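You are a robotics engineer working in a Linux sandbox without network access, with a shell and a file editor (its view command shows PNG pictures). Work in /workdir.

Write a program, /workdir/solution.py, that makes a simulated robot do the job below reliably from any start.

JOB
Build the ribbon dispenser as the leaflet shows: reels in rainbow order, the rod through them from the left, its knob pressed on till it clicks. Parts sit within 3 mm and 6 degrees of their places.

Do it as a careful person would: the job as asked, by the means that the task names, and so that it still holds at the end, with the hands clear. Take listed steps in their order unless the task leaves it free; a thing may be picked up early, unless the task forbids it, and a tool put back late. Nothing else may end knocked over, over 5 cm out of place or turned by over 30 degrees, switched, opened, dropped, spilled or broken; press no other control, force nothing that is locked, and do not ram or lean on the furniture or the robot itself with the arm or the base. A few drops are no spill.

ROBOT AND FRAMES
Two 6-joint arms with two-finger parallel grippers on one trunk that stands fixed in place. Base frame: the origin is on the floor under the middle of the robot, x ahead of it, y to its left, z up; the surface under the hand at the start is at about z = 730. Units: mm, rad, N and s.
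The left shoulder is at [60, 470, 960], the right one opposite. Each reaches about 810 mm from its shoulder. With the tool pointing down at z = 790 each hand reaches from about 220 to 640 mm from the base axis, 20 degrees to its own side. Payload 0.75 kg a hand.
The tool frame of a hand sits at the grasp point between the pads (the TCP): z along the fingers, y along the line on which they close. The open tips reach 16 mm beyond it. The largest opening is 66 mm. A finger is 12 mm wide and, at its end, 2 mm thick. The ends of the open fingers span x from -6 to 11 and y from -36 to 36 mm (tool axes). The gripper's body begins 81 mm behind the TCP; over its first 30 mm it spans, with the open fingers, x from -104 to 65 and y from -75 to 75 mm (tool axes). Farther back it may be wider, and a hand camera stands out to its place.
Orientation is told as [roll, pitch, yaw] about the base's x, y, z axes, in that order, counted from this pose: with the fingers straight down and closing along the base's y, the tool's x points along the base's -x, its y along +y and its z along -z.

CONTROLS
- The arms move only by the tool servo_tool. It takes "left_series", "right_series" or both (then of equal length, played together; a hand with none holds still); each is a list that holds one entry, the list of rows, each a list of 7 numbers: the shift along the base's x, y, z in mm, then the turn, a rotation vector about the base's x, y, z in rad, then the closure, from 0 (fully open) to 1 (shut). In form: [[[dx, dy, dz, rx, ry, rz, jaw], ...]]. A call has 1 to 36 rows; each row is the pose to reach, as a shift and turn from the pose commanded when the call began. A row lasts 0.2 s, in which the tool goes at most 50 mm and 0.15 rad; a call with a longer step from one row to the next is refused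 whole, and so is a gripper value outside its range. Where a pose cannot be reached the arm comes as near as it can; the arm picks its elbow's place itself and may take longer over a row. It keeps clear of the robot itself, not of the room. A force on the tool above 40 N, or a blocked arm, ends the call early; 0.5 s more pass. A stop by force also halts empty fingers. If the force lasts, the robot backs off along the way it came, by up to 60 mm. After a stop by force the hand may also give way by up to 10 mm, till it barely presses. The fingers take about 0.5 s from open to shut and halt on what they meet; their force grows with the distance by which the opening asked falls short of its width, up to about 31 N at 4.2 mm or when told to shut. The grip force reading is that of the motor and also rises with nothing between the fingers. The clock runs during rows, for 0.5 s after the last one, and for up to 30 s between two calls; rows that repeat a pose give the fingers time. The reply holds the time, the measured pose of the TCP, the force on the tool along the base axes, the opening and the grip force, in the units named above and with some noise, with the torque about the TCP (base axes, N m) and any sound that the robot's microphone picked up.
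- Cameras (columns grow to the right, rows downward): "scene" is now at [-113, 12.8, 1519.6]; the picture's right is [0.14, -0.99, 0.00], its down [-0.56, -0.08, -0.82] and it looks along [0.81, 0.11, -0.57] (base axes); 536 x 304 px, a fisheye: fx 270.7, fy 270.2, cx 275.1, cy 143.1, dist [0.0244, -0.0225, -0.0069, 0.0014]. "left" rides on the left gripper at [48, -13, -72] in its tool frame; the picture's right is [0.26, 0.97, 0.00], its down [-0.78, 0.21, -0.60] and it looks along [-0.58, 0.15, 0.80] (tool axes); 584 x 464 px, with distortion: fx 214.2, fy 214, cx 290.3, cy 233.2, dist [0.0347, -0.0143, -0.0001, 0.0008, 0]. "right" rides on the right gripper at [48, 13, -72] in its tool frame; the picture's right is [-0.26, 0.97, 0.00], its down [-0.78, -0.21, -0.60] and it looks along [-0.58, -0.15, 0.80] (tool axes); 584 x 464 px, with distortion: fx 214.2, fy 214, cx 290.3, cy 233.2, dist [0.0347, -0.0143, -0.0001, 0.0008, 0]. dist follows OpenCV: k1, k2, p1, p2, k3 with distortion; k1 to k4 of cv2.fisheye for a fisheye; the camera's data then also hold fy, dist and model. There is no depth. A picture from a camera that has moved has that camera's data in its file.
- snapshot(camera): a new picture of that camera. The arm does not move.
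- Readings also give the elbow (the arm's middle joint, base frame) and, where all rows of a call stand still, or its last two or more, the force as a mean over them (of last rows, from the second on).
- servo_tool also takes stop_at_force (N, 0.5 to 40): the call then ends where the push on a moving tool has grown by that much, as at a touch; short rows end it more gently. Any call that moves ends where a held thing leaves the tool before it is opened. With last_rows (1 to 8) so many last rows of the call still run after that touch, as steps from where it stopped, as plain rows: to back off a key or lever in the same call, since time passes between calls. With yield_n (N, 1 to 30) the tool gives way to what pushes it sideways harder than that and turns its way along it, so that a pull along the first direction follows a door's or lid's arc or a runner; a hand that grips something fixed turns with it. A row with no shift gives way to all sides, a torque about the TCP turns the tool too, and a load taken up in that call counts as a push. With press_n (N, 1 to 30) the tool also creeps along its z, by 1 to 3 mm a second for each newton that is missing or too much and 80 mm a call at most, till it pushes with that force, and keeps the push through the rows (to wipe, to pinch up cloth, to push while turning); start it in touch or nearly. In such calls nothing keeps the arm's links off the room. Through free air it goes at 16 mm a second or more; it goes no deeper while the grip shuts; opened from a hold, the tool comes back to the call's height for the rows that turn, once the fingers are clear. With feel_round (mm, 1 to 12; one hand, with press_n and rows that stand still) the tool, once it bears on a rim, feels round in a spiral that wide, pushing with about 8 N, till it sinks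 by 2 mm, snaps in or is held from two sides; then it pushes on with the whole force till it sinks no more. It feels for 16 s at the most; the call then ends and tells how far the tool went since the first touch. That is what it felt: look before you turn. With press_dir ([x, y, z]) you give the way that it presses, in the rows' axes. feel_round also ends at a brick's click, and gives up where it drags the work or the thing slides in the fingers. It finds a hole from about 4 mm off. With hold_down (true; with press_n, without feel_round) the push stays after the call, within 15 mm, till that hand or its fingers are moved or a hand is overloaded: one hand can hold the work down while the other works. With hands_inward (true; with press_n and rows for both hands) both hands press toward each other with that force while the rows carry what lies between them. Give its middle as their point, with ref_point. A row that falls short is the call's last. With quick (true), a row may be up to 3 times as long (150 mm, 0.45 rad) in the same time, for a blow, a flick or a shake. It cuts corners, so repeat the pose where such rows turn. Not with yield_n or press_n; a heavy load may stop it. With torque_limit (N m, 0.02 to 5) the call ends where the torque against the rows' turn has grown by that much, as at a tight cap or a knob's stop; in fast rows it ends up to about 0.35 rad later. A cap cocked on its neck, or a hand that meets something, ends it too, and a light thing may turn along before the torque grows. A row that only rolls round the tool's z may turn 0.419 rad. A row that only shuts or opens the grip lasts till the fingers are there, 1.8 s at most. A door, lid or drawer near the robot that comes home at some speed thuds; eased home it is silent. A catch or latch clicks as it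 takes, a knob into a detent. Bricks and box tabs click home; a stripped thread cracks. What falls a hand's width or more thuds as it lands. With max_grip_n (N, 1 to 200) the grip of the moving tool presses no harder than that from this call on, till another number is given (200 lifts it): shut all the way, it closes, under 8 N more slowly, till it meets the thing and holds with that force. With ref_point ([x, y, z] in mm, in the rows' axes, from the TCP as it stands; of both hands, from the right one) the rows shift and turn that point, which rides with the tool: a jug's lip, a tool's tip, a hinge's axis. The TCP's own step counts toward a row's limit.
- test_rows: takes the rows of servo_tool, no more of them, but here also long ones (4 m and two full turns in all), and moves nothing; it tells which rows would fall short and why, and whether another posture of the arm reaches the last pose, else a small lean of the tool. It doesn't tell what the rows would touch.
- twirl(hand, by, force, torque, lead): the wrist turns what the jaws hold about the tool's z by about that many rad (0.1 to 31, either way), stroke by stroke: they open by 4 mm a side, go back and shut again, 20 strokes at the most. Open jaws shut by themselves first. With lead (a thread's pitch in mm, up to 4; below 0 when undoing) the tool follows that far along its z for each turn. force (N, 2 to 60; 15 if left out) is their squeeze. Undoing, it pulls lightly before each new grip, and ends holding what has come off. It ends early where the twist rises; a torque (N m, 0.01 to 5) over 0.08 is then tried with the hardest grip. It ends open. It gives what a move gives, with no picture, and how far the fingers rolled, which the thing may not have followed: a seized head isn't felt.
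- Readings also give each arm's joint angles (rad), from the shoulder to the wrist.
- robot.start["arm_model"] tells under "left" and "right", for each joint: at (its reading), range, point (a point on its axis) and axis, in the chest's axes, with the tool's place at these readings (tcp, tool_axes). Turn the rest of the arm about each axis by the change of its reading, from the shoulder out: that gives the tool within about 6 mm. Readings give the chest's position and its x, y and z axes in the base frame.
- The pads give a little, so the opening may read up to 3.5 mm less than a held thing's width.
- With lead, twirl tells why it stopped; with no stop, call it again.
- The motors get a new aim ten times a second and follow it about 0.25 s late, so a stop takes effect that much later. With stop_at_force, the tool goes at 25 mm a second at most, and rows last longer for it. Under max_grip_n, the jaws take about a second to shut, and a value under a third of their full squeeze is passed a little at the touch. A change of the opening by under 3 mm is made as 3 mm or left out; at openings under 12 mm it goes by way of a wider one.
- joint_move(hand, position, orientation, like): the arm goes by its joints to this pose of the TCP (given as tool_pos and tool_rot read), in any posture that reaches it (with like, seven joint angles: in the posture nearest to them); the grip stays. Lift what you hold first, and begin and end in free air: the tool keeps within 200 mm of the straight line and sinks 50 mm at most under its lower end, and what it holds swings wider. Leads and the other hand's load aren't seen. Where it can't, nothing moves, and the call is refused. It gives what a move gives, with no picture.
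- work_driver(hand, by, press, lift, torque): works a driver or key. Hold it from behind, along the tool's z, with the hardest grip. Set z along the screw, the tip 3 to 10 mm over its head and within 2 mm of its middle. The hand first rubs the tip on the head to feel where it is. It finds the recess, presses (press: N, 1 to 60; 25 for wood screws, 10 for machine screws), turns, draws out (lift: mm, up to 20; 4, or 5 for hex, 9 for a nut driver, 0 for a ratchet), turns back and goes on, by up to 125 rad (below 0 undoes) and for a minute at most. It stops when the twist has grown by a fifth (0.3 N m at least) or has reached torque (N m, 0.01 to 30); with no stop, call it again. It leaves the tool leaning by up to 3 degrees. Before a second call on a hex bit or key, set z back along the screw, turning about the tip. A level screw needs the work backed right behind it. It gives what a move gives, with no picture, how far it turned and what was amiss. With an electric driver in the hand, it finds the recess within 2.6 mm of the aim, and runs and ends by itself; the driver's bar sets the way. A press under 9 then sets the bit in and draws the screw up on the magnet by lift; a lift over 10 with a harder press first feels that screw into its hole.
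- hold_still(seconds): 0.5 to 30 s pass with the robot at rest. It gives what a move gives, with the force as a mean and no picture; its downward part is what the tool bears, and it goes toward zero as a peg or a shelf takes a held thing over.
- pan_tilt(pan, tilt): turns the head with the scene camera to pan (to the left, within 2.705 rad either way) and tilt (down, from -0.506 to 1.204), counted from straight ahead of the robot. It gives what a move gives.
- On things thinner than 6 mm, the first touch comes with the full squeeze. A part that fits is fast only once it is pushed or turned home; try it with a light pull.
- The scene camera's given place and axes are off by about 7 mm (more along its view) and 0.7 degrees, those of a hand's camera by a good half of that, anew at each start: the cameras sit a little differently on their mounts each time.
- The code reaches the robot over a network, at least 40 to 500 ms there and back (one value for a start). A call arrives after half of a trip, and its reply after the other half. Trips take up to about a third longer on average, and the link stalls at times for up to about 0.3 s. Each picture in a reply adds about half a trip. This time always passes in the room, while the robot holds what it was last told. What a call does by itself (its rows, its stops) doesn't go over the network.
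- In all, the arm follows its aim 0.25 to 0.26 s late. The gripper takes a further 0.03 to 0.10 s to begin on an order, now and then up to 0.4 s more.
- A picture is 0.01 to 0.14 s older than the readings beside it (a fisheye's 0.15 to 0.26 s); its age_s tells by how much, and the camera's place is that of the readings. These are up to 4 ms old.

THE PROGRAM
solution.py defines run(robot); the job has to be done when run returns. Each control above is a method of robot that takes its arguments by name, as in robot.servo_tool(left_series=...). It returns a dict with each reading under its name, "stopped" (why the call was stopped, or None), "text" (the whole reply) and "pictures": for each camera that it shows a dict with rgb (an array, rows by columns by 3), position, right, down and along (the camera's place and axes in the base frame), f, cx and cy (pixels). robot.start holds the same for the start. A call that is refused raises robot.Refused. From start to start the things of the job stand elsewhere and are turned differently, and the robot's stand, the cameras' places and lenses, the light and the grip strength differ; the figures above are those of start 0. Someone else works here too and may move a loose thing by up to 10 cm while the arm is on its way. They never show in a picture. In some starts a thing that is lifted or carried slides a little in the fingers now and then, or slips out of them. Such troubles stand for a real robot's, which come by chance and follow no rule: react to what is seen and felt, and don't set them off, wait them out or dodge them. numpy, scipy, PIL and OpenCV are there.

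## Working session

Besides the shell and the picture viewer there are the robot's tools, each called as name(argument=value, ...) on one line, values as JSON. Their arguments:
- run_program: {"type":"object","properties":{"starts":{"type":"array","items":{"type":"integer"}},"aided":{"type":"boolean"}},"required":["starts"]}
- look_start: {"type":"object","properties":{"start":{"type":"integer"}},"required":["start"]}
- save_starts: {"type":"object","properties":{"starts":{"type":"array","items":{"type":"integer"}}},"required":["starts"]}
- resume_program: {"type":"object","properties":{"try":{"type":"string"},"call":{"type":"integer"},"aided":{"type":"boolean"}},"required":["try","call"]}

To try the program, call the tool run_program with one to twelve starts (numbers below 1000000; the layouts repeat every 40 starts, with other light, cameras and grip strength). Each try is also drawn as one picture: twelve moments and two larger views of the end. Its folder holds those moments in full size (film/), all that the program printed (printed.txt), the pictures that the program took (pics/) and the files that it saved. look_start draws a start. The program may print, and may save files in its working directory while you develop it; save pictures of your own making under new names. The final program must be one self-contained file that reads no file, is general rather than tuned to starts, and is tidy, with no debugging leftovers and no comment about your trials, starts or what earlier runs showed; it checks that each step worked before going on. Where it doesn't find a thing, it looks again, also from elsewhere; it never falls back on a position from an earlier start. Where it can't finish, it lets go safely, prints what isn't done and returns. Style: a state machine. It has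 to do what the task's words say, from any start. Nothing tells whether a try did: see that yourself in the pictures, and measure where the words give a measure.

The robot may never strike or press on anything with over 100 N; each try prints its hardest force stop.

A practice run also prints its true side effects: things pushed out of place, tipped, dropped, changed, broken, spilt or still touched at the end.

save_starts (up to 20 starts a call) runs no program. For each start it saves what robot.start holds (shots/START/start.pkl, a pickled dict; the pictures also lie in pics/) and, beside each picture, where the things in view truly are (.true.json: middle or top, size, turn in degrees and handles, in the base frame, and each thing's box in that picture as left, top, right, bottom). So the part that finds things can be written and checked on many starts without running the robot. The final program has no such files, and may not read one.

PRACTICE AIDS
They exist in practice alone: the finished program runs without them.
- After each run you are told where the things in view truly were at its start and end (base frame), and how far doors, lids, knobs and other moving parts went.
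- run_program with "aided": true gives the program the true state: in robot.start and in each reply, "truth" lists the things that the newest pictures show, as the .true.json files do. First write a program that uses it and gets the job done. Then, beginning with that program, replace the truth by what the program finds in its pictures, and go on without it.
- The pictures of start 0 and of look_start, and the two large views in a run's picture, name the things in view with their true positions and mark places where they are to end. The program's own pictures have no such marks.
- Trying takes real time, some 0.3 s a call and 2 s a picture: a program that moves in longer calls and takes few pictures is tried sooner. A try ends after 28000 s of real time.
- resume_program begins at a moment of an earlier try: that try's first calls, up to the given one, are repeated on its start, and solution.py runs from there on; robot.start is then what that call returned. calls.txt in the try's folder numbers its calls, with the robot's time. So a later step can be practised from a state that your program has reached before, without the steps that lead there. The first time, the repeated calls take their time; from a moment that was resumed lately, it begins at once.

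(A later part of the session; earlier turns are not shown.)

```bash
cd /workdir; cat src/c_vision.py
```

```text
# ---------------------------------------------------------------- seeing

def cast(eye, rays, bodies):
    """First hit of unit rays on (shape, pose) bodies: its distance, body, colour and normal."""
    reach = np.full(len(rays), np.inf)
    which = np.full(len(rays), -1)
    colour = np.zeros((len(rays), 3))
    normal = np.zeros((len(rays), 3))
    for number, (shape, frame) in enumerate(bodies):
        origin, local = carry(inverse(frame), eye), rays @ frame[:3, :3]
        offsets = shape.middles - origin
        along = offsets @ local.T
        beyond = ((offsets ** 2).sum(1) - shape.radii ** 2)[:, None]
        close = (beyond < 0) | ((along > 0) & (along ** 2 > beyond))
        for i in np.flatnonzero(close.any(1)):
            planes, chosen = shape.pieces[i].planes, np.flatnonzero(close[i])
            slope = local[chosen] @ planes[:, :3].T + 1e-12
            cross = -(planes[:, :3] @ origin + planes[:, 3]) / slope
            entries = np.where(slope < 0, cross, -np.inf)
            face, entry = entries.argmax(1), entries.max(1)
            hit = (entry < np.where(slope > 0, cross, np.inf).min(1)) & (entry > 0) & (entry < reach[chosen])
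            chosen = chosen[hit]
            reach[chosen], which[chosen], colour[chosen] = entry[hit], number, shape.colours[i]
            normal[chosen] = planes[face[hit], :3] @ frame[:3, :3].T
    return reach, which, colour, normal


def tint(rgb):
    """Hue and saturation as a vector that does not depend on brightness."""
    logs = np.log(np.maximum(rgb, 0) + 8.0)
    return logs - logs.mean(-1, keepdims=True)


class View:
    """A picture with its lens. Image points are those of an ideal pinhole camera, counted from its axis."""

    def __init__(self, picture):
        self.rgb = np.asarray(picture["rgb"], np.float32)
        self.f = picture["f"]
        self.scale = np.array([picture["f"], picture["fy"]])
        self.centre = np.array([picture["cx"], picture["cy"]])
        self.dist = np.asarray(picture["dist"], float)
        self.fisheye = picture["model"] == "fisheye"
        axes = nearest_rotation(np.c_[picture["right"], picture["down"], picture["along"]])
        self.given = pose(picture["position"], axes)
        self.pose = self.covariance = self.located = self.neutral = self.light = None
        self.arm = self.angles = self.tool = self.fingers = None

    def pixels(self, points):
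        flat, k = points / self.f, self.dist
        x, y = flat[..., 0], flat[..., 1]
        r2 = x * x + y * y
        if self.fisheye:
            r = np.sqrt(r2) + 1e-9
            t = np.arctan(r)
            bent = flat * (t * (1 + k[0] * t ** 2 + k[1] * t ** 4 + k[2] * t ** 6 + k[3] * t ** 8) / r)[..., None]
        else:
            capped = np.minimum(r2, 3.6)
            gain = 1 + k[0] * capped + k[1] * capped ** 2 + k[4] * capped ** 3
            bent = np.stack([x * gain + 2 * k[2] * x * y + k[3] * (r2 + 2 * x * x),
                             y * gain + k[2] * (r2 + 2 * y * y) + 2 * k[3] * x * y], -1)
        return bent * self.scale + self.centre

    def project(self, points):
        """Image points and depths of points in the board frame."""
        local = (points - self.pose[:3, 3]) @ self.pose[:3, :3]
        return self.f * local[..., :2] / np.maximum(local[..., 2:], 1e-3), local[..., 2]

    def rays(self, points):
        return unit(np.c_[points, np.full(len(points), self.f)]) @ self.pose[:3, :3].T

    def shows(self, points, depth, margin=5):
        pixels = self.pixels(np.clip(points, -2000, 2000))
        inside = (pixels > margin) & (pixels < np.array(self.rgb.shape[1::-1]) - 1 - margin)
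        return inside.all(-1) & (depth > 8)

    def sample(self, points):
        pixels = self.pixels(points).astype(np.float32)
        grid = pixels.reshape(len(points), -1, 2)
        found = cv2.remap(self.rgb, grid, None, cv2.INTER_LINEAR, borderMode=cv2.BORDER_REPLICATE)
        return found.reshape(*pixels.shape[:-1], 3)

    def across(self, points, tangents):
        """Image points, image normals and depths of samples on edges."""
        spots, depth = self.project(points)
        way = unit(self.project(points + 0.05 * tangents)[0] - spots)
        return spots, np.c_[-way[:, 1], way[:, 0]], depth

    def profiles(self, spots, normals, reach, length):
        """Colours along each normal in half pixels, averaged along the edge."""
        offsets = np.arange(-reach, reach + 0.1, 0.5)
        ways = np.c_[normals[:, 1], -normals[:, 0]]
        along = np.linspace(-length, length, 2 * round(length) + 1)
        points = (spots[:, None, None] + offsets[:, None, None] * normals[:, None, None]
                  + along[:, None] * ways[:, None, None])
        return offsets, self.sample(points).mean(2)

    def pull(self, points, normals):
        """How far each image point moves along its normal per mm that its point moves."""
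        spots, depth = self.project(points)
        local = np.c_[self.f * normals, -(spots * normals).sum(1)] / np.maximum(depth, 1)[:, None]
        return local @ self.pose[:3, :3].T


def peaks(offsets, response, floor):
    """Local maxima of each row: their places to a fraction of a pixel, and their heights."""
    a, b, c = response[:, :-2], response[:, 1:-1], response[:, 2:]
    found = (b > a) & (b >= c) & (b > floor)
    places = offsets[1:-1] + 0.25 * (a - c) / np.minimum(a - 2 * b + c, -1e-9) * found
    return places, b * found


class Traces:
    """Samples on the model's lines in one view, each with the lines in the picture that it may match."""

    def __init__(self, points, spots, normals, places, merits, trust=0.0):
        order = np.argsort(-merits * np.exp(-(places / max(np.abs(places).max(initial=1), 1)) ** 2), axis=1)[:, :4]
        self.points, self.normals, self.trust = points, normals, trust
        self.places = np.take_along_axis(places, order, 1) + (spots * normals).sum(1)[:, None]
        self.merits = np.take_along_axis(merits, order, 1)

    def match(self, view, points, width):
        """Each sample's way to its best line in pixels, and the weight of that match."""
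        gaps = self.places - (view.project(points)[0] * self.normals).sum(1)[:, None]
        weights = self.merits / (1 + (gaps / width) ** 2) ** 2
        best = weights.argmax(1)[:, None]
        return np.take_along_axis(gaps, best, 1)[:, 0], np.take_along_axis(weights, best, 1)[:, 0]


def no_traces():
    return Traces(np.empty((0, 3)), np.empty((0, 2)), np.empty((0, 2)), np.empty((0, 4)), np.empty((0, 4)))


def thinned(spots, normals, cell):
    """Indices of one sample per image cell and direction."""
    heading = np.round(np.arctan2(normals[:, 1], normals[:, 0]) * 4 / np.pi) % 4
    keys = np.c_[np.floor(spots / cell), heading] @ [8192, 4, 1]
    return np.unique(keys, return_index=True)[1]


def edge_traces(view, traced, bodies, reach, cell=3.0):
    """Traces of the visible edges of the bodies with the given indices."""
    eye, rows = view.pose[:3, 3], []
    for number in traced:
        shape, frame = bodies[number]
        edges = shape.edges
        sight = unit(carry(inverse(frame), eye) - edges[:, :3])
        first, second = (sight * edges[:, 6:9]).sum(1), (sight * edges[:, 9:]).sum(1)
        sharp = (edges[:, 6:9] * edges[:, 9:]).sum(1) < 0.87
        keep = ((first * second < 0) | (sharp & (first > 0))) & (np.abs((sight * edges[:, 3:6]).sum(1)) < 0.96)
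        rows.append(np.c_[carry(frame, edges[keep, :3]), edges[keep, 3:6] @ frame[:3, :3].T])
    rows = np.vstack(rows)
    spots, normals, depth = view.across(rows[:, :3], rows[:, 3:])
    keep = view.shows(spots, depth)
    points, spots, normals = rows[keep, :3], spots[keep], normals[keep]
    distance = np.linalg.norm(points - eye, axis=1)
    keep = cast(eye, view.rays(spots), bodies)[0] > distance - 1.5
    keep = np.flatnonzero(keep)[thinned(spots[keep], normals[keep], cell)]
    if len(keep) == 0:
        return no_traces()
    points, spots, normals, distance = points[keep], spots[keep], normals[keep], distance[keep]

    steps = np.array([-3.2, -1.0, 1.0, 3.2])
    beside = (spots[:, None] + steps[:, None] * normals[:, None]).reshape(-1, 2)
    far, _, colour, facing = (a.reshape(len(spots), 4, -1) for a in cast(eye, view.rays(beside), bodies))
    finger = (colour == COLOURS["black"]).all(2) & (far[..., 0] < distance[:, None] + 3)
    unknown = np.isinf(far[:, 1:3, 0]).any(1)
    shade = colour * (0.75 + 0.25 * facing[..., 2:])
    hue = np.where(unknown[:, None], 0, tint(colour[:, 2]) - tint(colour[:, 1]))
    light = np.where(unknown, 0, np.log((shade[:, 2].sum(1) + 1) / (shade[:, 1].sum(1) + 1)))
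    distinct = (colour[:, 1] != colour[:, 2]).any(1)
    crease = (facing[:, 1] * facing[:, 2]).sum(1) < 0.6
    crowded = (colour[:, 0] != colour[:, 1]).any(1) | (colour[:, 2] != colour[:, 3]).any(1)
    trust = np.where(distinct, 1.0, 0.4 * crease) * np.where(crowded, 0.35, 1.0) * ~finger.any(1)
    keep = trust > 0
    if not keep.any():
        return no_traces()
    points, spots, normals, hue, light, trust = (a[keep] for a in (points, spots, normals, hue, light, trust))

    offsets, colours = view.profiles(spots, normals, reach + 3, 1.5)
    slope = 2 * gaussian_filter1d(colours, 1.6, axis=1, order=1, mode="nearest")
    relative = (slope / (colours + 8))[:, 1:-1]
    places, heights = peaks(offsets, np.linalg.norm(slope, axis=2), 1.5)
    strength = np.linalg.norm(relative, axis=2)
    merits = (heights > 0) * (np.abs(places) <= reach) * strength ** 2 / (strength ** 2 + 0.07 ** 2)
    hue_size = np.linalg.norm(hue, axis=1)[:, None]
    hue_seen = (relative * unit(hue)[:, None]).sum(2) / (hue_size * 0.06 + 1e-9)
    merits *= np.where(hue_size > 0.2, np.clip(hue_seen, 0.05, 1), 1)
    merits *= np.where((np.abs(light) > 0.55)[:, None] & (relative.sum(2) * light[:, None] < 0), 0.25, 1)
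    return Traces(points, spots, normals, places, merits * trust[:, None], trust.sum())


def grid_samples():
    xs, ys = (np.arange(low + GRID_PITCH, high - 1, GRID_PITCH) for low, high in (MAT[:2], MAT[2:]))
    parts = (0.28 * GRID_PITCH, 0.5 * GRID_PITCH, 0.72 * GRID_PITCH)
    along_y = [(x, y + d, 0, *Y) for x in xs for y in ys[:-1] for d in parts]
    return np.array(along_y + [(x + d, y, 0, *X) for x in xs[:-1] for y in ys for d in parts])


GRID = grid_samples()


def grid_traces(view, bodies, reach):
    """Traces of the thin lines on the mat."""
    points, tangents = GRID[:, :3], GRID[:, 3:]
    spots, normals, depth = view.across(points, tangents)
    pitch = np.abs((view.pull(points, normals) * np.cross(tangents, Z)).sum(1)) * GRID_PITCH
    keep = np.flatnonzero(view.shows(spots, depth, 8) & (pitch > 9))
    keep = keep[thinned(spots[keep], normals[keep], 6)]
    beside = (spots[keep, None] + np.array([-4, 4])[:, None] * normals[keep, None]).reshape(-1, 2)
    colour = cast(view.pose[:3, 3], view.rays(beside), bodies)[2].reshape(-1, 2, 3)
    keep = keep[(colour == COLOURS["mat"]).all((1, 2))]
    if len(keep) == 0:
        return no_traces()
    offsets, colours = view.profiles(spots[keep], normals[keep], reach + 5, 3.5)
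    grey = np.log(colours.mean(2) + 8)
    places, heights = peaks(offsets, -4 * gaussian_filter1d(grey, 2.6, axis=1, order=2, mode="nearest"), 0.002)
    smooth = gaussian_filter1d(grey, 1.5, axis=1, mode="nearest")
    even = np.abs(np.roll(smooth, 7, 1) - np.roll(smooth, -7, 1))[:, 1:-1] < 0.1
    within = np.abs(places) <= np.minimum(reach, pitch[keep, None] / 2)
    merits = even * within * heights ** 2 / (heights ** 2 + 0.008 ** 2)
    return Traces(points[keep], spots[keep], normals[keep], places, merits)


def solve(frame, prior, covariance, terms, reach, rounds=4):
    """Robust least squares for one pose; terms(frame, width) gives the rows, gaps and weights of the matches."""
    stiffness = np.linalg.inv(covariance)
    for width in np.geomspace(max(0.45 * reach, 0.7), max(0.2 * reach, 0.7), rounds):
        rows, gaps, weights = terms(frame, width)
        weights = weights / (1.3 * width) ** 2
        information = rows.T @ (rows * weights[:, None]) + stiffness
        change = np.linalg.solve(information, rows.T @ (gaps * weights) + stiffness @ difference(prior, frame))
        frame = nudged(frame, change)
    return frame, np.linalg.inv(information)


def fit_camera(view, bodies, prior, covariance, reaches, start=None):
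    """Sets the view's pose from the mat's lines and the first two bodies, the board and the base.

    Returns the score of the matches, and the share of the edges that match plus that of the mat's lines."""
    view.pose = prior if start is None else start
    for reach in reaches:
        sets = [edge_traces(view, [0, 1], bodies, reach, 3.0 if reach < 5 else 6.0)]
        if reach < 10:
            sets.append(grid_traces(view, bodies, reach))

        def terms(frame, width):
            view.pose = frame
            parts = []
            for traces in sets:
                pull = -view.pull(traces.points, traces.normals)
                rows = np.c_[pull, np.cross(traces.points - frame[:3, 3], pull)]
                parts.append((rows, *traces.match(view, traces.points, width)))
            return [np.concatenate(column) for column in zip(*parts)]

        view.pose, view.covariance = solve(view.pose, prior, covariance, terms, reach)
    matched = [traces.match(view, traces.points, 1.0)[1].sum() for traces in sets]
    return sum(matched), matched[0] / (sets[0].trust + 5) + matched[1] / (len(sets[1].points) + 20)


def fit_body(shape, sights, prior, covariance, reaches, start=None):
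    """Pose of a shape from (view, other bodies, carrier pose) sights, in the frame of its carrier.

    Returns the pose, its covariance, and the score and share of matches."""
    frame = prior if start is None else start
    for reach in reaches:
        sets = []
        for view, bodies, carrier in sights:
            traces = edge_traces(view, [0], [(shape, carrier @ frame)] + bodies, reach, 2.0)
            sets.append((view, carrier, traces, carry(inverse(carrier @ frame), traces.points)))

        def terms(frame, width):
            parts = []
            for view, carrier, traces, local in sets:
                points = carry(carrier @ frame, local)
                pull = view.pull(points, traces.normals) @ carrier[:3, :3]
                rows = np.c_[pull, np.cross(local @ frame[:3, :3].T, pull)]
                parts.append((rows, *traces.match(view, points, width)))
            return [np.concatenate(column) for column in zip(*parts)]

        frame, result = solve(frame, prior, covariance, terms, reach)
    score = terms(frame, 1.0)[2].sum()
    return frame, result, score, score / (sum(traces.trust for _, _, traces, _ in sets) + 3)
```

```bash
cd /workdir; cat src/d_search.py src/e_arm.py
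```

```text
# ---------------------------------------------------------------- searching

GOOD_SHARE, SURE_SHARE = 0.33, 0.5
GOOD_COLOUR = 0.45
LEAST_MATCH, FAIR_MATCH, SURE_MATCH = 0.64, 0.8, 0.93
BOARD_SLIDE = spread((8, 8, 0), (0, 0, 1))


def softened(view, sigma):
    """A copy of the view with a blurred picture."""
    result = copy.copy(view)
    result.rgb = cv2.GaussianBlur(view.rgb, (0, 0), sigma)
    return result


def correlation(a, b, valid):
    count = valid.sum(-1, keepdims=True) + 1e-9
    a, b = ((v - (v * valid).sum(-1, keepdims=True) / count) * valid for v in (a, b))
    return (a * b).sum(-1) / np.sqrt((a * a).sum(-1) * (b * b).sum(-1) + 1e-9)


def match_board(view, camera, bodies, shifts, yaws, grain):
    """Slides the kit's pattern of colour and light over the picture; gives the best camera pose and its match."""
    eye = camera[:3, 3]
    ground = np.array(list(itertools.product(np.arange(MAT[0] - 30, MAT[1] + 31, grain),
                                             np.arange(MAT[2] - 30, MAT[3] + 31, grain), [-6.0])))
    rays = unit(ground - eye)
    distance, which, colour, _ = cast(eye, rays, bodies)
    points = np.where(which[:, None] < 0, ground, eye + rays * np.nan_to_num(distance, posinf=0)[:, None])
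    mat, table = (colour == COLOURS["mat"]).all(1), which < 0
    chroma = np.minimum(np.linalg.norm(tint(colour), axis=1), 0.8) * ~table
    soft = softened(view, 0.4 * grain * view.f / np.linalg.norm(eye))
    results = []
    for yaw, group in itertools.product(yaws, np.array_split(shifts, len(shifts) // 200 + 1)):
        soft.pose = turned_about(camera, eye, yaw * Z)
        spots, depth = soft.project(points - group[:, None])
        seen = soft.sample(spots)
        valid = soft.shows(spots, depth) & (seen.max(2) > 45)
        hues, ground_seen = tint(seen), (valid & mat)[..., None]
        hues -= (hues * ground_seen).sum(1, keepdims=True) / (ground_seen.sum(1, keepdims=True) + 1e-9)
        scores = (0.75 * correlation(np.minimum(np.linalg.norm(hues, axis=2), 0.6), chroma, valid & ~table)
                  + 0.25 * correlation(np.log(seen.mean(2) + 8), table, valid & (mat | table)))
        scores *= np.minimum(valid.mean(1) / 0.4, 1)
        results.append((scores.max(), shifted(soft.pose, group[scores.argmax()])))
    return max(results, key=lambda result: result[0])[::-1]


def lattice(half_x, half_y, step):
    return np.array(list(itertools.product(np.arange(-half_x, half_x + 0.1, step),
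                                           np.arange(-half_y, half_y + 0.1, step), [0.0])))


def find_board(view, bodies):
    """The board's rough pose in the robot's frame from a head picture, and how well it matches."""
    camera = shifted(view.given, -np.array([450, 0, TABLE_HEIGHT + 6]))
    camera, _ = match_board(view, camera, bodies, lattice(180, 288, 18), [0], 16)
    camera, match = match_board(view, camera, bodies, lattice(18, 18, 6), np.radians([-8, -4, 0, 4, 8]), 10)
    return view.given @ inverse(camera), match


def image_doubt(view, camera, covariance):
    """How many pixels the kit may lie from where it is expected."""
    shift, angle = np.sqrt(np.trace(covariance[:3, :3])), np.sqrt(np.trace(covariance[3:, 3:]))
    return view.f * (shift / max(camera[2, 3], 80) + angle)


def locate(view, bodies, prior, covariance):
    """Finds the view's pose, from ever wider starts while the match is in doubt; tells whether it is found."""
    draws, fits = np.random.default_rng(0), [(0, 0, prior, covariance)]

    def best():
        return max(fits, key=lambda fit: fit[0])

    def search_round(centre):
        for attempt in range(10):
            change = draws.normal(size=6) * np.r_[5, 5, 3, 0.012 + 0.4 * np.sqrt(np.diag(covariance)[3:])] * (attempt > 0)
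            change[:3] -= np.cross(change[3:], -centre[2, 3] * Z)
            wide = 3 * (covariance + BOARD_SLIDE) + spread(2, 0.8)
            fits.append((*fit_camera(view, bodies, prior, wide, (16, 11, 7, 4, 2), nudged(centre, change)),
                         view.pose, view.covariance))
            if best()[1] > SURE_MATCH:
                break

    doubt = image_doubt(view, prior, covariance)
    if doubt < 6:
        score, match = fit_camera(view, bodies, prior, 3 * covariance + spread(0.8, 0.25), (6, 3, 2))
        fits.append((1.12 * score, match, view.pose, view.covariance))
    if doubt < 15 and best()[1] < SURE_MATCH:
        search_round(prior)
    if best()[1] < FAIR_MATCH:
        centre = match_board(view, prior, bodies, lattice(48, 48, 8), np.radians([-6, -3, 0, 3, 6]), 12)[0]
        search_round(match_board(view, centre, bodies, lattice(6, 6, 3), np.radians([-1.5, 0, 1.5]), 7)[0])
    _, match, view.pose, view.covariance = best()
    return match > LEAST_MATCH


def balance(view, bodies):
    """Notes the mat's tint and light in a located view; colours are judged against them."""
    spots, depth = view.project(GRID[::3, :3] + [6, 6, 0])
    spots = spots[view.shows(spots, depth)]
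    mat = (cast(view.pose[:3, 3], view.rays(spots), bodies)[2] == COLOURS["mat"]).all(1)
    seen = view.sample(spots[mat]) if mat.sum() > 10 else np.full((1, 3), 100.0)
    view.neutral, view.light = np.median(tint(seen), 0), np.median(seen.mean(1))


def resembles(view, seen, colours):
    """Which of the seen colours may be those of the model."""
    hues, wanted = tint(seen) - view.neutral, tint(np.asarray(colours, float))
    size, light = np.linalg.norm(wanted, axis=-1), seen.mean(1) / view.light
    coloured = ((hues * unit(wanted)).sum(1) > 0.35 * size) & ((unit(hues) * unit(wanted)).sum(1) > 0.88) & (light > 0.25)
    return np.where(size > 0.15, coloured, (light > 1.3) & (np.linalg.norm(hues, axis=1) < 0.25))


def face_colours(view, shape, frame, bodies):
    """The seen and the modelled colours on the visible faces of a shape."""
    spots, depth = view.project(carry(frame, shape.corners))
    low, high = np.clip(spots.min(0), -450, 450), np.clip(spots.max(0), -450, 450)
    spots = np.array(list(itertools.product(*np.linspace(low, high, 36).T)))
    spots = spots[view.shows(spots, np.full(len(spots), depth.max()))]
    _, which, colours, normals = cast(view.pose[:3, 3], view.rays(spots), [(shape, frame)] + bodies)
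    shaded_white = (colours == COLOURS["white"]).all(1) & (normals[:, 2] < 0.5)
    keep = (which == 0) & (colours.max(1, initial=0) > 125) & ~shaded_white
    return (view.sample(spots[keep]) if keep.any() else np.empty((0, 3))), colours[keep]


def evidence_map(view, bodies, colour, height, step):
    """A plan of the table at a height: +1 where an unknown thing has the colour, -1 where it has not, 0 if hidden."""
    xs, ys = np.arange(MAT[0] - 25, MAT[1] + 90, step), np.arange(MAT[2] - 50, MAT[3] + 40, step)
    points = np.stack([*np.meshgrid(xs, ys, indexing="ij"), np.full((len(xs), len(ys)), height)], -1)
    spots, depth = view.project(points)
    valid = view.shows(spots, depth) & (depth < 420)
    _, which, expected, _ = cast(view.pose[:3, 3], view.rays(spots[valid]), bodies)
    bare = (expected == COLOURS["mat"]).all(1) | ((which < 0) & (colour != "white"))
    alike = resembles(view, softened(view, 0.7).sample(spots)[valid], COLOURS[colour])
    evidence = np.zeros(valid.shape, np.float32)
    evidence[valid] = bare * np.where(alike, 1.0, -1.0)
    return evidence, points[0, 0]


def sightings(view, bodies, shape, colour, rests, step=2.5):
    """Likely poses of a thing lying somewhere in view, best first, each with the share of its outline that is filled."""
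    eye, results = view.pose[:3, 3], []
    height = 8.0
    evidence, corner = evidence_map(view, bodies, colour, height, step)
    blobs = cv2.morphologyEx((evidence > 0).astype(np.uint8), cv2.MORPH_OPEN, np.ones((3, 3), np.uint8))
    _, _, stats, centres = cv2.connectedComponentsWithStats(blobs)
    evidence = cv2.copyMakeBorder(evidence, 100, 100, 100, 100, cv2.BORDER_CONSTANT)
    for blob in np.argsort(-stats[1:, cv2.CC_STAT_AREA])[:3] + 1:
        row, column = np.round(centres[blob, ::-1]).astype(int)
        spot = corner + step * np.array([row, column, 0])
        window = evidence[row + 20:row + 181, column + 20:column + 181]
        for rest, yaw in itertools.product(rests, np.radians(np.arange(0, 360, 7.5))):
            frame = pose(rotation=turn(yaw * Z)) @ rest
            middle = carry(frame, shape.corners).mean(0)
            frame = shifted(frame, (eye + (spot - eye) * (eye[2] - middle[2]) / (eye[2] - height) - middle) * [1, 1, 0])
            stencil = np.zeros((121, 121), np.uint8)
            for piece in shape.pieces:
                rays = carry(frame, piece.corners) - eye
                flat = (eye + rays * (height - eye[2]) / rays[:, 2:] - spot)[:, 1::-1] / step + 60
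                cv2.fillConvexPoly(stencil, cv2.convexHull(np.round(8 * flat).astype(np.int32)), 1, shift=3)
            rim = cv2.dilate(stencil, np.ones((7, 7), np.uint8)) - stencil
            scores = (cv2.matchTemplate(window, stencil.astype(np.float32), cv2.TM_CCORR)
                      - cv2.matchTemplate(np.maximum(window, 0), rim.astype(np.float32), cv2.TM_CCORR))
            _, score, _, (x, y) = cv2.minMaxLoc(scores)
            results.append((score, score / stencil.sum(), shifted(frame, step * np.array([y - 20, x - 20, 0]))))
    return [result[1:] for result in sorted(results, key=lambda result: -result[0])]


# ---------------------------------------------------------------- the arms

UPPER_ARM, ELBOW_OFFSET = np.hypot(300, 59.55), np.arctan2(59.55, 300)
FOREARM, HAND_LENGTH, WRIST_REACH = 300.0, 199.8, 597.0
JOINT_RANGE = np.array([[-3.0, -1.7, 0.3, -2.95, 0.15, -2.95], [3.0, 1.2, 3.0, 2.95, 2.1, 2.95]])
FINGERS_DOWN = np.diag([-1.0, 1.0, -1.0])
FULL_OPENING = 66.0
JOINT_STIFFNESS = np.array([80.0, 220, 220, 120, 150, 100])


class Interrupted(Exception):
    """A step went another way than planned."""


class Halted(Interrupted):
    """The controller ended a move early."""


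def about_y(angle):
    c, s = np.cos(angle), np.sin(angle)
    return np.array([[c, 0, s], [0, 1, 0], [-s, 0, c]])


def about_z(angle):
    c, s = np.cos(angle), np.sin(angle)
    return np.array([[c, -s, 0], [s, c, 0], [0, 0, 1]])


def eased(count):
    """Shares of a way that starts and ends slowly."""
    return (1 - np.cos(np.pi * np.arange(1, count + 1) / count)) / 2


def kalman(state, covariance, rows, gaps, noise):
    gain = covariance @ rows.T @ np.linalg.inv(rows @ covariance @ rows.T + noise)
    return state + gain @ gaps, covariance - gain @ rows @ covariance


class Linkage:
    """The nominal kinematics of one arm, from its shoulder, with the elbow up."""

    def __init__(self, sense):
        self.sense = sense

    def forward(self, q):
        """The tool's pose, and the torque of gravity on each joint in N m."""
        swivel = about_z(self.sense * q[0])
        elbow = swivel @ about_y(q[1] + ELBOW_OFFSET) @ Z * UPPER_ARM
        forearm = swivel @ about_y(q[1] + q[2])
        wrist = elbow + forearm[:, 2] * FOREARM
        rolled = forearm @ about_z(self.sense * q[3])
        axes = rolled @ about_y(q[4]) @ about_z(self.sense * q[5])
        hand, lever = 85 * axes[:, 2], skew(-Z).T * 9.81e-3
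        loads = (0, swivel[:, 1] @ lever @ (1.1 * elbow + 1.9 * wrist + hand),
                 swivel[:, 1] @ lever @ (1.9 * (wrist - elbow) + hand),
                 self.sense * forearm[:, 2] @ lever @ hand, rolled[:, 1] @ lever @ hand, 0)
        return pose(wrist + axes[:, 2] * HAND_LENGTH, axes), np.array(loads)

    def backward(self, tool, reach=WRIST_REACH):
        """Joint angles for a tool pose, and by how much it lies beyond the reach."""
        wrist = tool[:3, 3] - tool[:3, 2] * HAND_LENGTH
        length = np.linalg.norm(wrist)
        span = np.clip(length, 120, reach)
        inner = np.arccos((UPPER_ARM ** 2 + span ** 2 - FOREARM ** 2) / (2 * UPPER_ARM * span))
        bend = np.arccos((span ** 2 - UPPER_ARM ** 2 - FOREARM ** 2) / (2 * UPPER_ARM * FOREARM))
        heading, lean = np.arctan2(wrist[1], wrist[0]), np.arccos(wrist[2] / length) - inner
        m = (about_z(heading) @ about_y(lean + bend)).T @ tool[:3, :3]
        q = np.array([self.sense * heading, lean - ELBOW_OFFSET, bend + ELBOW_OFFSET,
                      self.sense * np.arctan2(m[1, 2], m[0, 2]), np.arccos(np.clip(m[2, 2], -1, 1)),
                      self.sense * np.arctan2(m[2, 1], -m[2, 0])])
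        return q, abs(length - span)


class Friction:
    """Learns how far each joint rests from its command, by its load and the way it last moved."""

    def __init__(self):
        self.weights = 1e-3 * np.array([[0, 0, 2.5, 0], [0, -1.5, 3, 1.1], [0, -1.3, 2, 0.8]] + [[0, 0, 3.5, 0]] * 3)
        sigmas = [[1.5, 0, 1.5, 0], [4, 1.0, 3, 0.4], [4, 1.2, 2, 0.4]] + [[2, 6, 1.5, 1]] * 3
        self.doubts = [np.diag(1e-6 * np.square(sigma)) for sigma in sigmas]
        self.scatter = 1e-6 * np.square([2.0, 3.0, 4.5, 2.0, 4.0, 2.0])

    @staticmethod
    def features(loads, ways):
        return np.c_[np.ones(6), loads, ways, ways * np.abs(loads)]

    def lead(self, loads, ways):
        return (self.weights * self.features(loads, ways)).sum(1)

    def learn(self, loads, ways, leads):
        for j in np.flatnonzero(ways):
            row = self.features(loads, ways)[j]
            gap = np.clip(leads[j] - row @ self.weights[j], -0.015, 0.015)
            drifted = self.doubts[j] + np.diag([2e-7, 0, 5e-8, 0])
            self.weights[j], self.doubts[j] = kalman(self.weights[j], drifted, row[None], np.array([gap]), self.scatter[j])


class Arm:
    """One arm with its hand and camera.

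    Its errors (shoulder pose, joint offsets, sag, camera mount) are estimated from located pictures,
    so that tool poses can be read and asked for in the board frame."""

    def __init__(self, robot, name):
        self.robot, self.name = robot, name
        self.side = 1 if name == "left" else -1
        self.linkage, self.friction = Linkage(-self.side), Friction()
        start = robot.start
        chest = pose(start["chest position"], nearest_rotation(np.transpose(start["chest axes"])))
        self.shoulder = chest @ pose(start["arm_model"][name]["point"][1])
        self.mount = inverse(self.read_pose(start)) @ View(start["pictures"][name]).given
        self.opening = FULL_OPENING
        self.held, self.force, self.heard = None, np.zeros(3), ""
        self.read(start)
        self.command, self.in_step = self.angles, False
        self.place_board(pose())

    def place_board(self, board):
        """Starts the estimate afresh from a rough pose of the board in the robot's frame."""
        self.root = inverse(board) @ self.shoulder
        self.errors = np.zeros(24)
        self.doubt = np.diag(np.square(np.r_[20, 20, 12, 0.006, 0.006, 0.03, [0.012] * 3, [0.05] * 3,
                                             0, 0.001, 0.0015, 0.008, 0.008, 0, [2.6] * 3, [0.005] * 3]))

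    def read_pose(self, reply):
        axes = Rotation.from_euler("xyz", reply[self.name + "_tool_rot"]).as_matrix() @ FINGERS_DOWN
        return pose(reply[self.name + "_tool_pos"], axes)

    def read(self, reply):
        self.angles = np.delete(reply[self.name + "_joint angles"], 2)
        self.width = reply[self.name + "_gripper_width"]
        self.heard += str(reply.get("heard", ""))

    def tool(self, q=None, errors=None):
        """The true tool pose at the given joint readings."""
        q, errors = self.angles if q is None else q, self.errors if errors is None else errors
        true = q + errors[6:12] + errors[12:18] * self.linkage.forward(q)[1]
        return nudged(self.root, errors[:6]) @ self.linkage.forward(true)[0]

    def lens(self, errors=None):
        """The camera's pose on the tool."""
        return nudged(self.mount, (self.errors if errors is None else errors)[18:])

    def joints(self, tool, nearly=False):
        """Joint readings for a true tool pose: None where it is out of reach, unless nearly will do."""
        true, beyond = self.linkage.backward(inverse(nudged(self.root, self.errors[:6])) @ tool)
        if beyond > 0 and not nearly:
            return None
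        q = true - self.errors[6:12] - self.errors[12:18] * self.linkage.forward(true)[1]
        within = np.clip(q, *JOINT_RANGE)
        return within if nearly or (within == q).all() else None

    def expected_camera(self, q, errors):
        """The camera's pose, how it changes with the errors, and the noise that the readings give it."""
        camera = self.tool(q, errors) @ self.lens(errors)
        rows = np.array([difference(self.tool(q, errors + step) @ self.lens(errors + step), camera) / 1e-4
                         for step in 1e-4 * np.eye(len(errors))]).T
        return camera, rows, rows[:, 6:12] @ rows[:, 6:12].T * 0.0007 ** 2 + spread(0.15, 0.04)

    def snapshot(self):
        """A new picture, with the camera pose expected for it and the covariance of that."""
        reply = self.robot.snapshot(camera=self.name)
        self.heard += str(reply.get("heard", ""))
        view = View(reply["pictures"][self.name])
        read = inverse(self.shoulder) @ view.given @ inverse(self.mount)
        view.angles = self.linkage.backward(read, UPPER_ARM + FOREARM - 0.1)[0]
        if np.abs(view.angles - self.angles).max() > 0.03:
            view.angles = self.angles
        self.doubt[6:12, 6:12] += np.eye(6) * 0.0003 ** 2
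        camera, rows, noise = self.expected_camera(view.angles, self.errors)
        return view, camera, rows @ self.doubt @ rows.T + noise

    def calibrate(self, view):
        """Improves the estimate of the arm's errors with a located view."""
        errors = self.errors
        for _ in range(3):
            camera, rows, noise = self.expected_camera(view.angles, errors)
            gaps = difference(view.pose, camera) + rows @ (errors - self.errors)
            errors, doubt = kalman(self.errors, self.doubt, rows, gaps, noise + 6 * view.covariance)
        self.errors, self.doubt = errors, doubt

    def line(self, goals, pace, start=None):
        """Joint path along straight lines through tool poses, at the given mm a row."""
        path, frame = [], self.tool() if start is None else start
        for goal in goals:
            change = difference(goal, frame)
            length = max(np.linalg.norm(change[:3]), 300 * np.linalg.norm(change[3:]))
            shares = eased(int(np.ceil(1.4 * length / pace + 1e-6)))
            path += [self.joints(nudged(frame, share * change), nearly=True) for share in shares]
            frame = goal
        return path

    def swing(self, first, last):
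        """Joint path straight through joint space."""
        length = np.abs((last - first) * [14, 14, 10, 7, 7, 7]).sum()
        return [first + share * (last - first) for share in eased(int(length) + 2)]

    def commands(self, path):
        """Joint commands that make the readings follow a path in spite of friction and gravity."""
        anchor, ways, result = self.angles, np.zeros(6), []
        for q in path:
            moves = np.abs(q - anchor) > 0.0015
            ways = np.where(moves, np.sign(q - anchor), ways)
            anchor = np.where(moves | (ways * (q - anchor) > 0), q, anchor)
            result.append(anchor + self.friction.lead(self.linkage.forward(anchor)[1], ways))
        self.ways, self.force = ways, np.zeros(3)
        return result

    def commanded_pose(self, command):
        return self.shoulder @ self.linkage.forward(command)[0]

    def rows(self, commands):
        origin = self.commanded_pose(self.command)
        closure = 1 - self.opening / FULL_OPENING
        return [[*difference(self.commanded_pose(q), origin).tolist(), float(closure)] for q in commands]

    def lose_step(self):
        """The controller changed the command itself; it is guessed until the next absolute move."""
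        self.command = self.angles + self.friction.lead(self.linkage.forward(self.angles)[1], np.zeros(6))
        self.in_step, self.force = False, np.zeros(3)

    def get_in_step(self):
        """In free air: an absolute move on the spot, after which the command is known again."""
        if not self.in_step:
            self.lose_step()
            goal = self.commanded_pose(self.command)
            angles = Rotation.from_matrix(goal[:3, :3] @ FINGERS_DOWN).as_euler("xyz")
            self.read(self.robot.joint_move(hand=self.name, position=goal[:3, 3].tolist(), orientation=angles.tolist(),
                                            like=np.insert(self.angles, 2, 0).tolist()))
            self.in_step = True

    def follow(self, path, free=True):
        """Moves along a joint path. In free air the outcome also teaches the friction model."""
        before = path[max(len(path) - 5, 0)] if len(path) > 5 else self.angles
        drive({self: self.commands(path)})
        if free and self.in_step:
            moved = self.ways * (self.angles - before) > 0.003
            self.friction.learn(self.linkage.forward(self.angles)[1], self.ways * moved, self.command - self.angles)

    def move(self, *goals, pace=12.0, free=True):
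        self.follow(self.line(goals, pace), free)

    def torques(self, point, force):
        """The joint torques in N m that make the hand push with a force at a point."""
        local = carry(inverse(self.tool()), point)
        speeds = [(carry(self.tool(self.angles + step), local) - point) / 1e-4 for step in 1e-4 * np.eye(6)]
        return 1e-3 * np.array(speeds) @ force

    def pressing(self, point, stages):
        """Joint commands for work in touch at a point. Each stage is a tool pose, a force and a number of rows."""
        frame, last, force, result = self.tool(), self.angles, self.force, []
        for goal, push, count in stages:
            torques = np.linspace(self.torques(point, force), self.torques(point, push), count + 1)[1:]
            for share, torque in zip(np.arange(1, count + 1) / count, torques):
                q = self.joints(between(frame, goal, share), nearly=True)
                ways = np.clip((q - last) / 0.0006 + np.clip(torque / 0.3, -1, 1), -1, 1)
                result.append(q + self.friction.lead(self.linkage.forward(q)[1], ways) + torque / JOINT_STIFFNESS)
                last = q
            frame, force = goal, push
        self.force = force
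        return result

    def press(self, point, *stages):
        drive({self: self.pressing(point, stages)})

    def grips(self, grasp=None):
        """Whether the opening is that of a part in the fingers."""
        return -5 < self.width - (grasp or self.held.grasp).width < 3.5

    def load(self):
        """The held part's pose by the readings."""
        return self.tool() @ self.held.grip

    def holding(self, frame):
        """The tool pose that puts the held part at a pose."""
        return frame @ inverse(self.held.grip)

    def set_opening(self, opening):
        self.opening = opening
        drive({self: [self.command]})


class Aim:
    """Leads a held part along a way into a narrow place, trimming out the sideways error that persists."""

    def __init__(self, arm, way, *tips):
        self.arm, self.way, self.tips = arm, way, tips
        self.trim = np.zeros(6)

    def go(self, *frames):
        """Moves the part through poses; gives how far it falls short of the last, and how far a tip is beside it."""
        arm, across = self.arm, np.eye(3) - np.outer(self.way, self.way)
        arm.move(*(arm.holding(nudged(frame, self.trim)) for frame in frames), pace=5, free=False)
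        error = difference(frames[-1], arm.load())
        short = error[:3] @ self.way
        if short < 3:
            limit = np.repeat([2.5, 0.02], 3)
            self.trim = np.clip(self.trim + 0.6 * both(across) @ error, -limit, limit)
        return short, np.linalg.norm((carry(frames[-1], self.tips) - carry(arm.load(), self.tips)) @ across, axis=1).max()


def drive(commands):
    """Plays each arm's joint commands together, in rows and calls of the size that the controller takes."""
    arms = list(commands)
    steps = [np.array([arm.command for arm in arms])]
    for goal in map(np.array, zip(*commands.values())):
        last = steps[-1]
        changes = [difference(arm.commanded_pose(b), arm.commanded_pose(a)) for arm, a, b in zip(arms, last, goal)]
        size = max(max(np.linalg.norm(c[:3]) / 42, np.linalg.norm(c[3:]) / 0.125) for c in changes)
        steps += list(np.linspace(last, goal, int(size) + 2)[1:])
    steps.append(steps[-1])
    for first in range(1, len(steps), 36):
        part = np.array(steps[first:first + 36])
        series = {arm.name + "_series": [arm.rows(part[:, i])] for i, arm in enumerate(arms)}
        reply = arms[0].robot.servo_tool(**series)
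        halted = reply["stopped"] or "out of reach" in reply["text"]
        for i, arm in enumerate(arms):
            arm.read(reply)
            arm.command = part[-1, i]
            if halted:
                arm.lose_step()
        if halted:
            raise Halted(reply["stopped"] or "a pose was out of reach")
        for arm in arms:
            if arm.held is not None and not arm.grips():
                raise Interrupted(f"the {arm.held.name} has slipped out")
```

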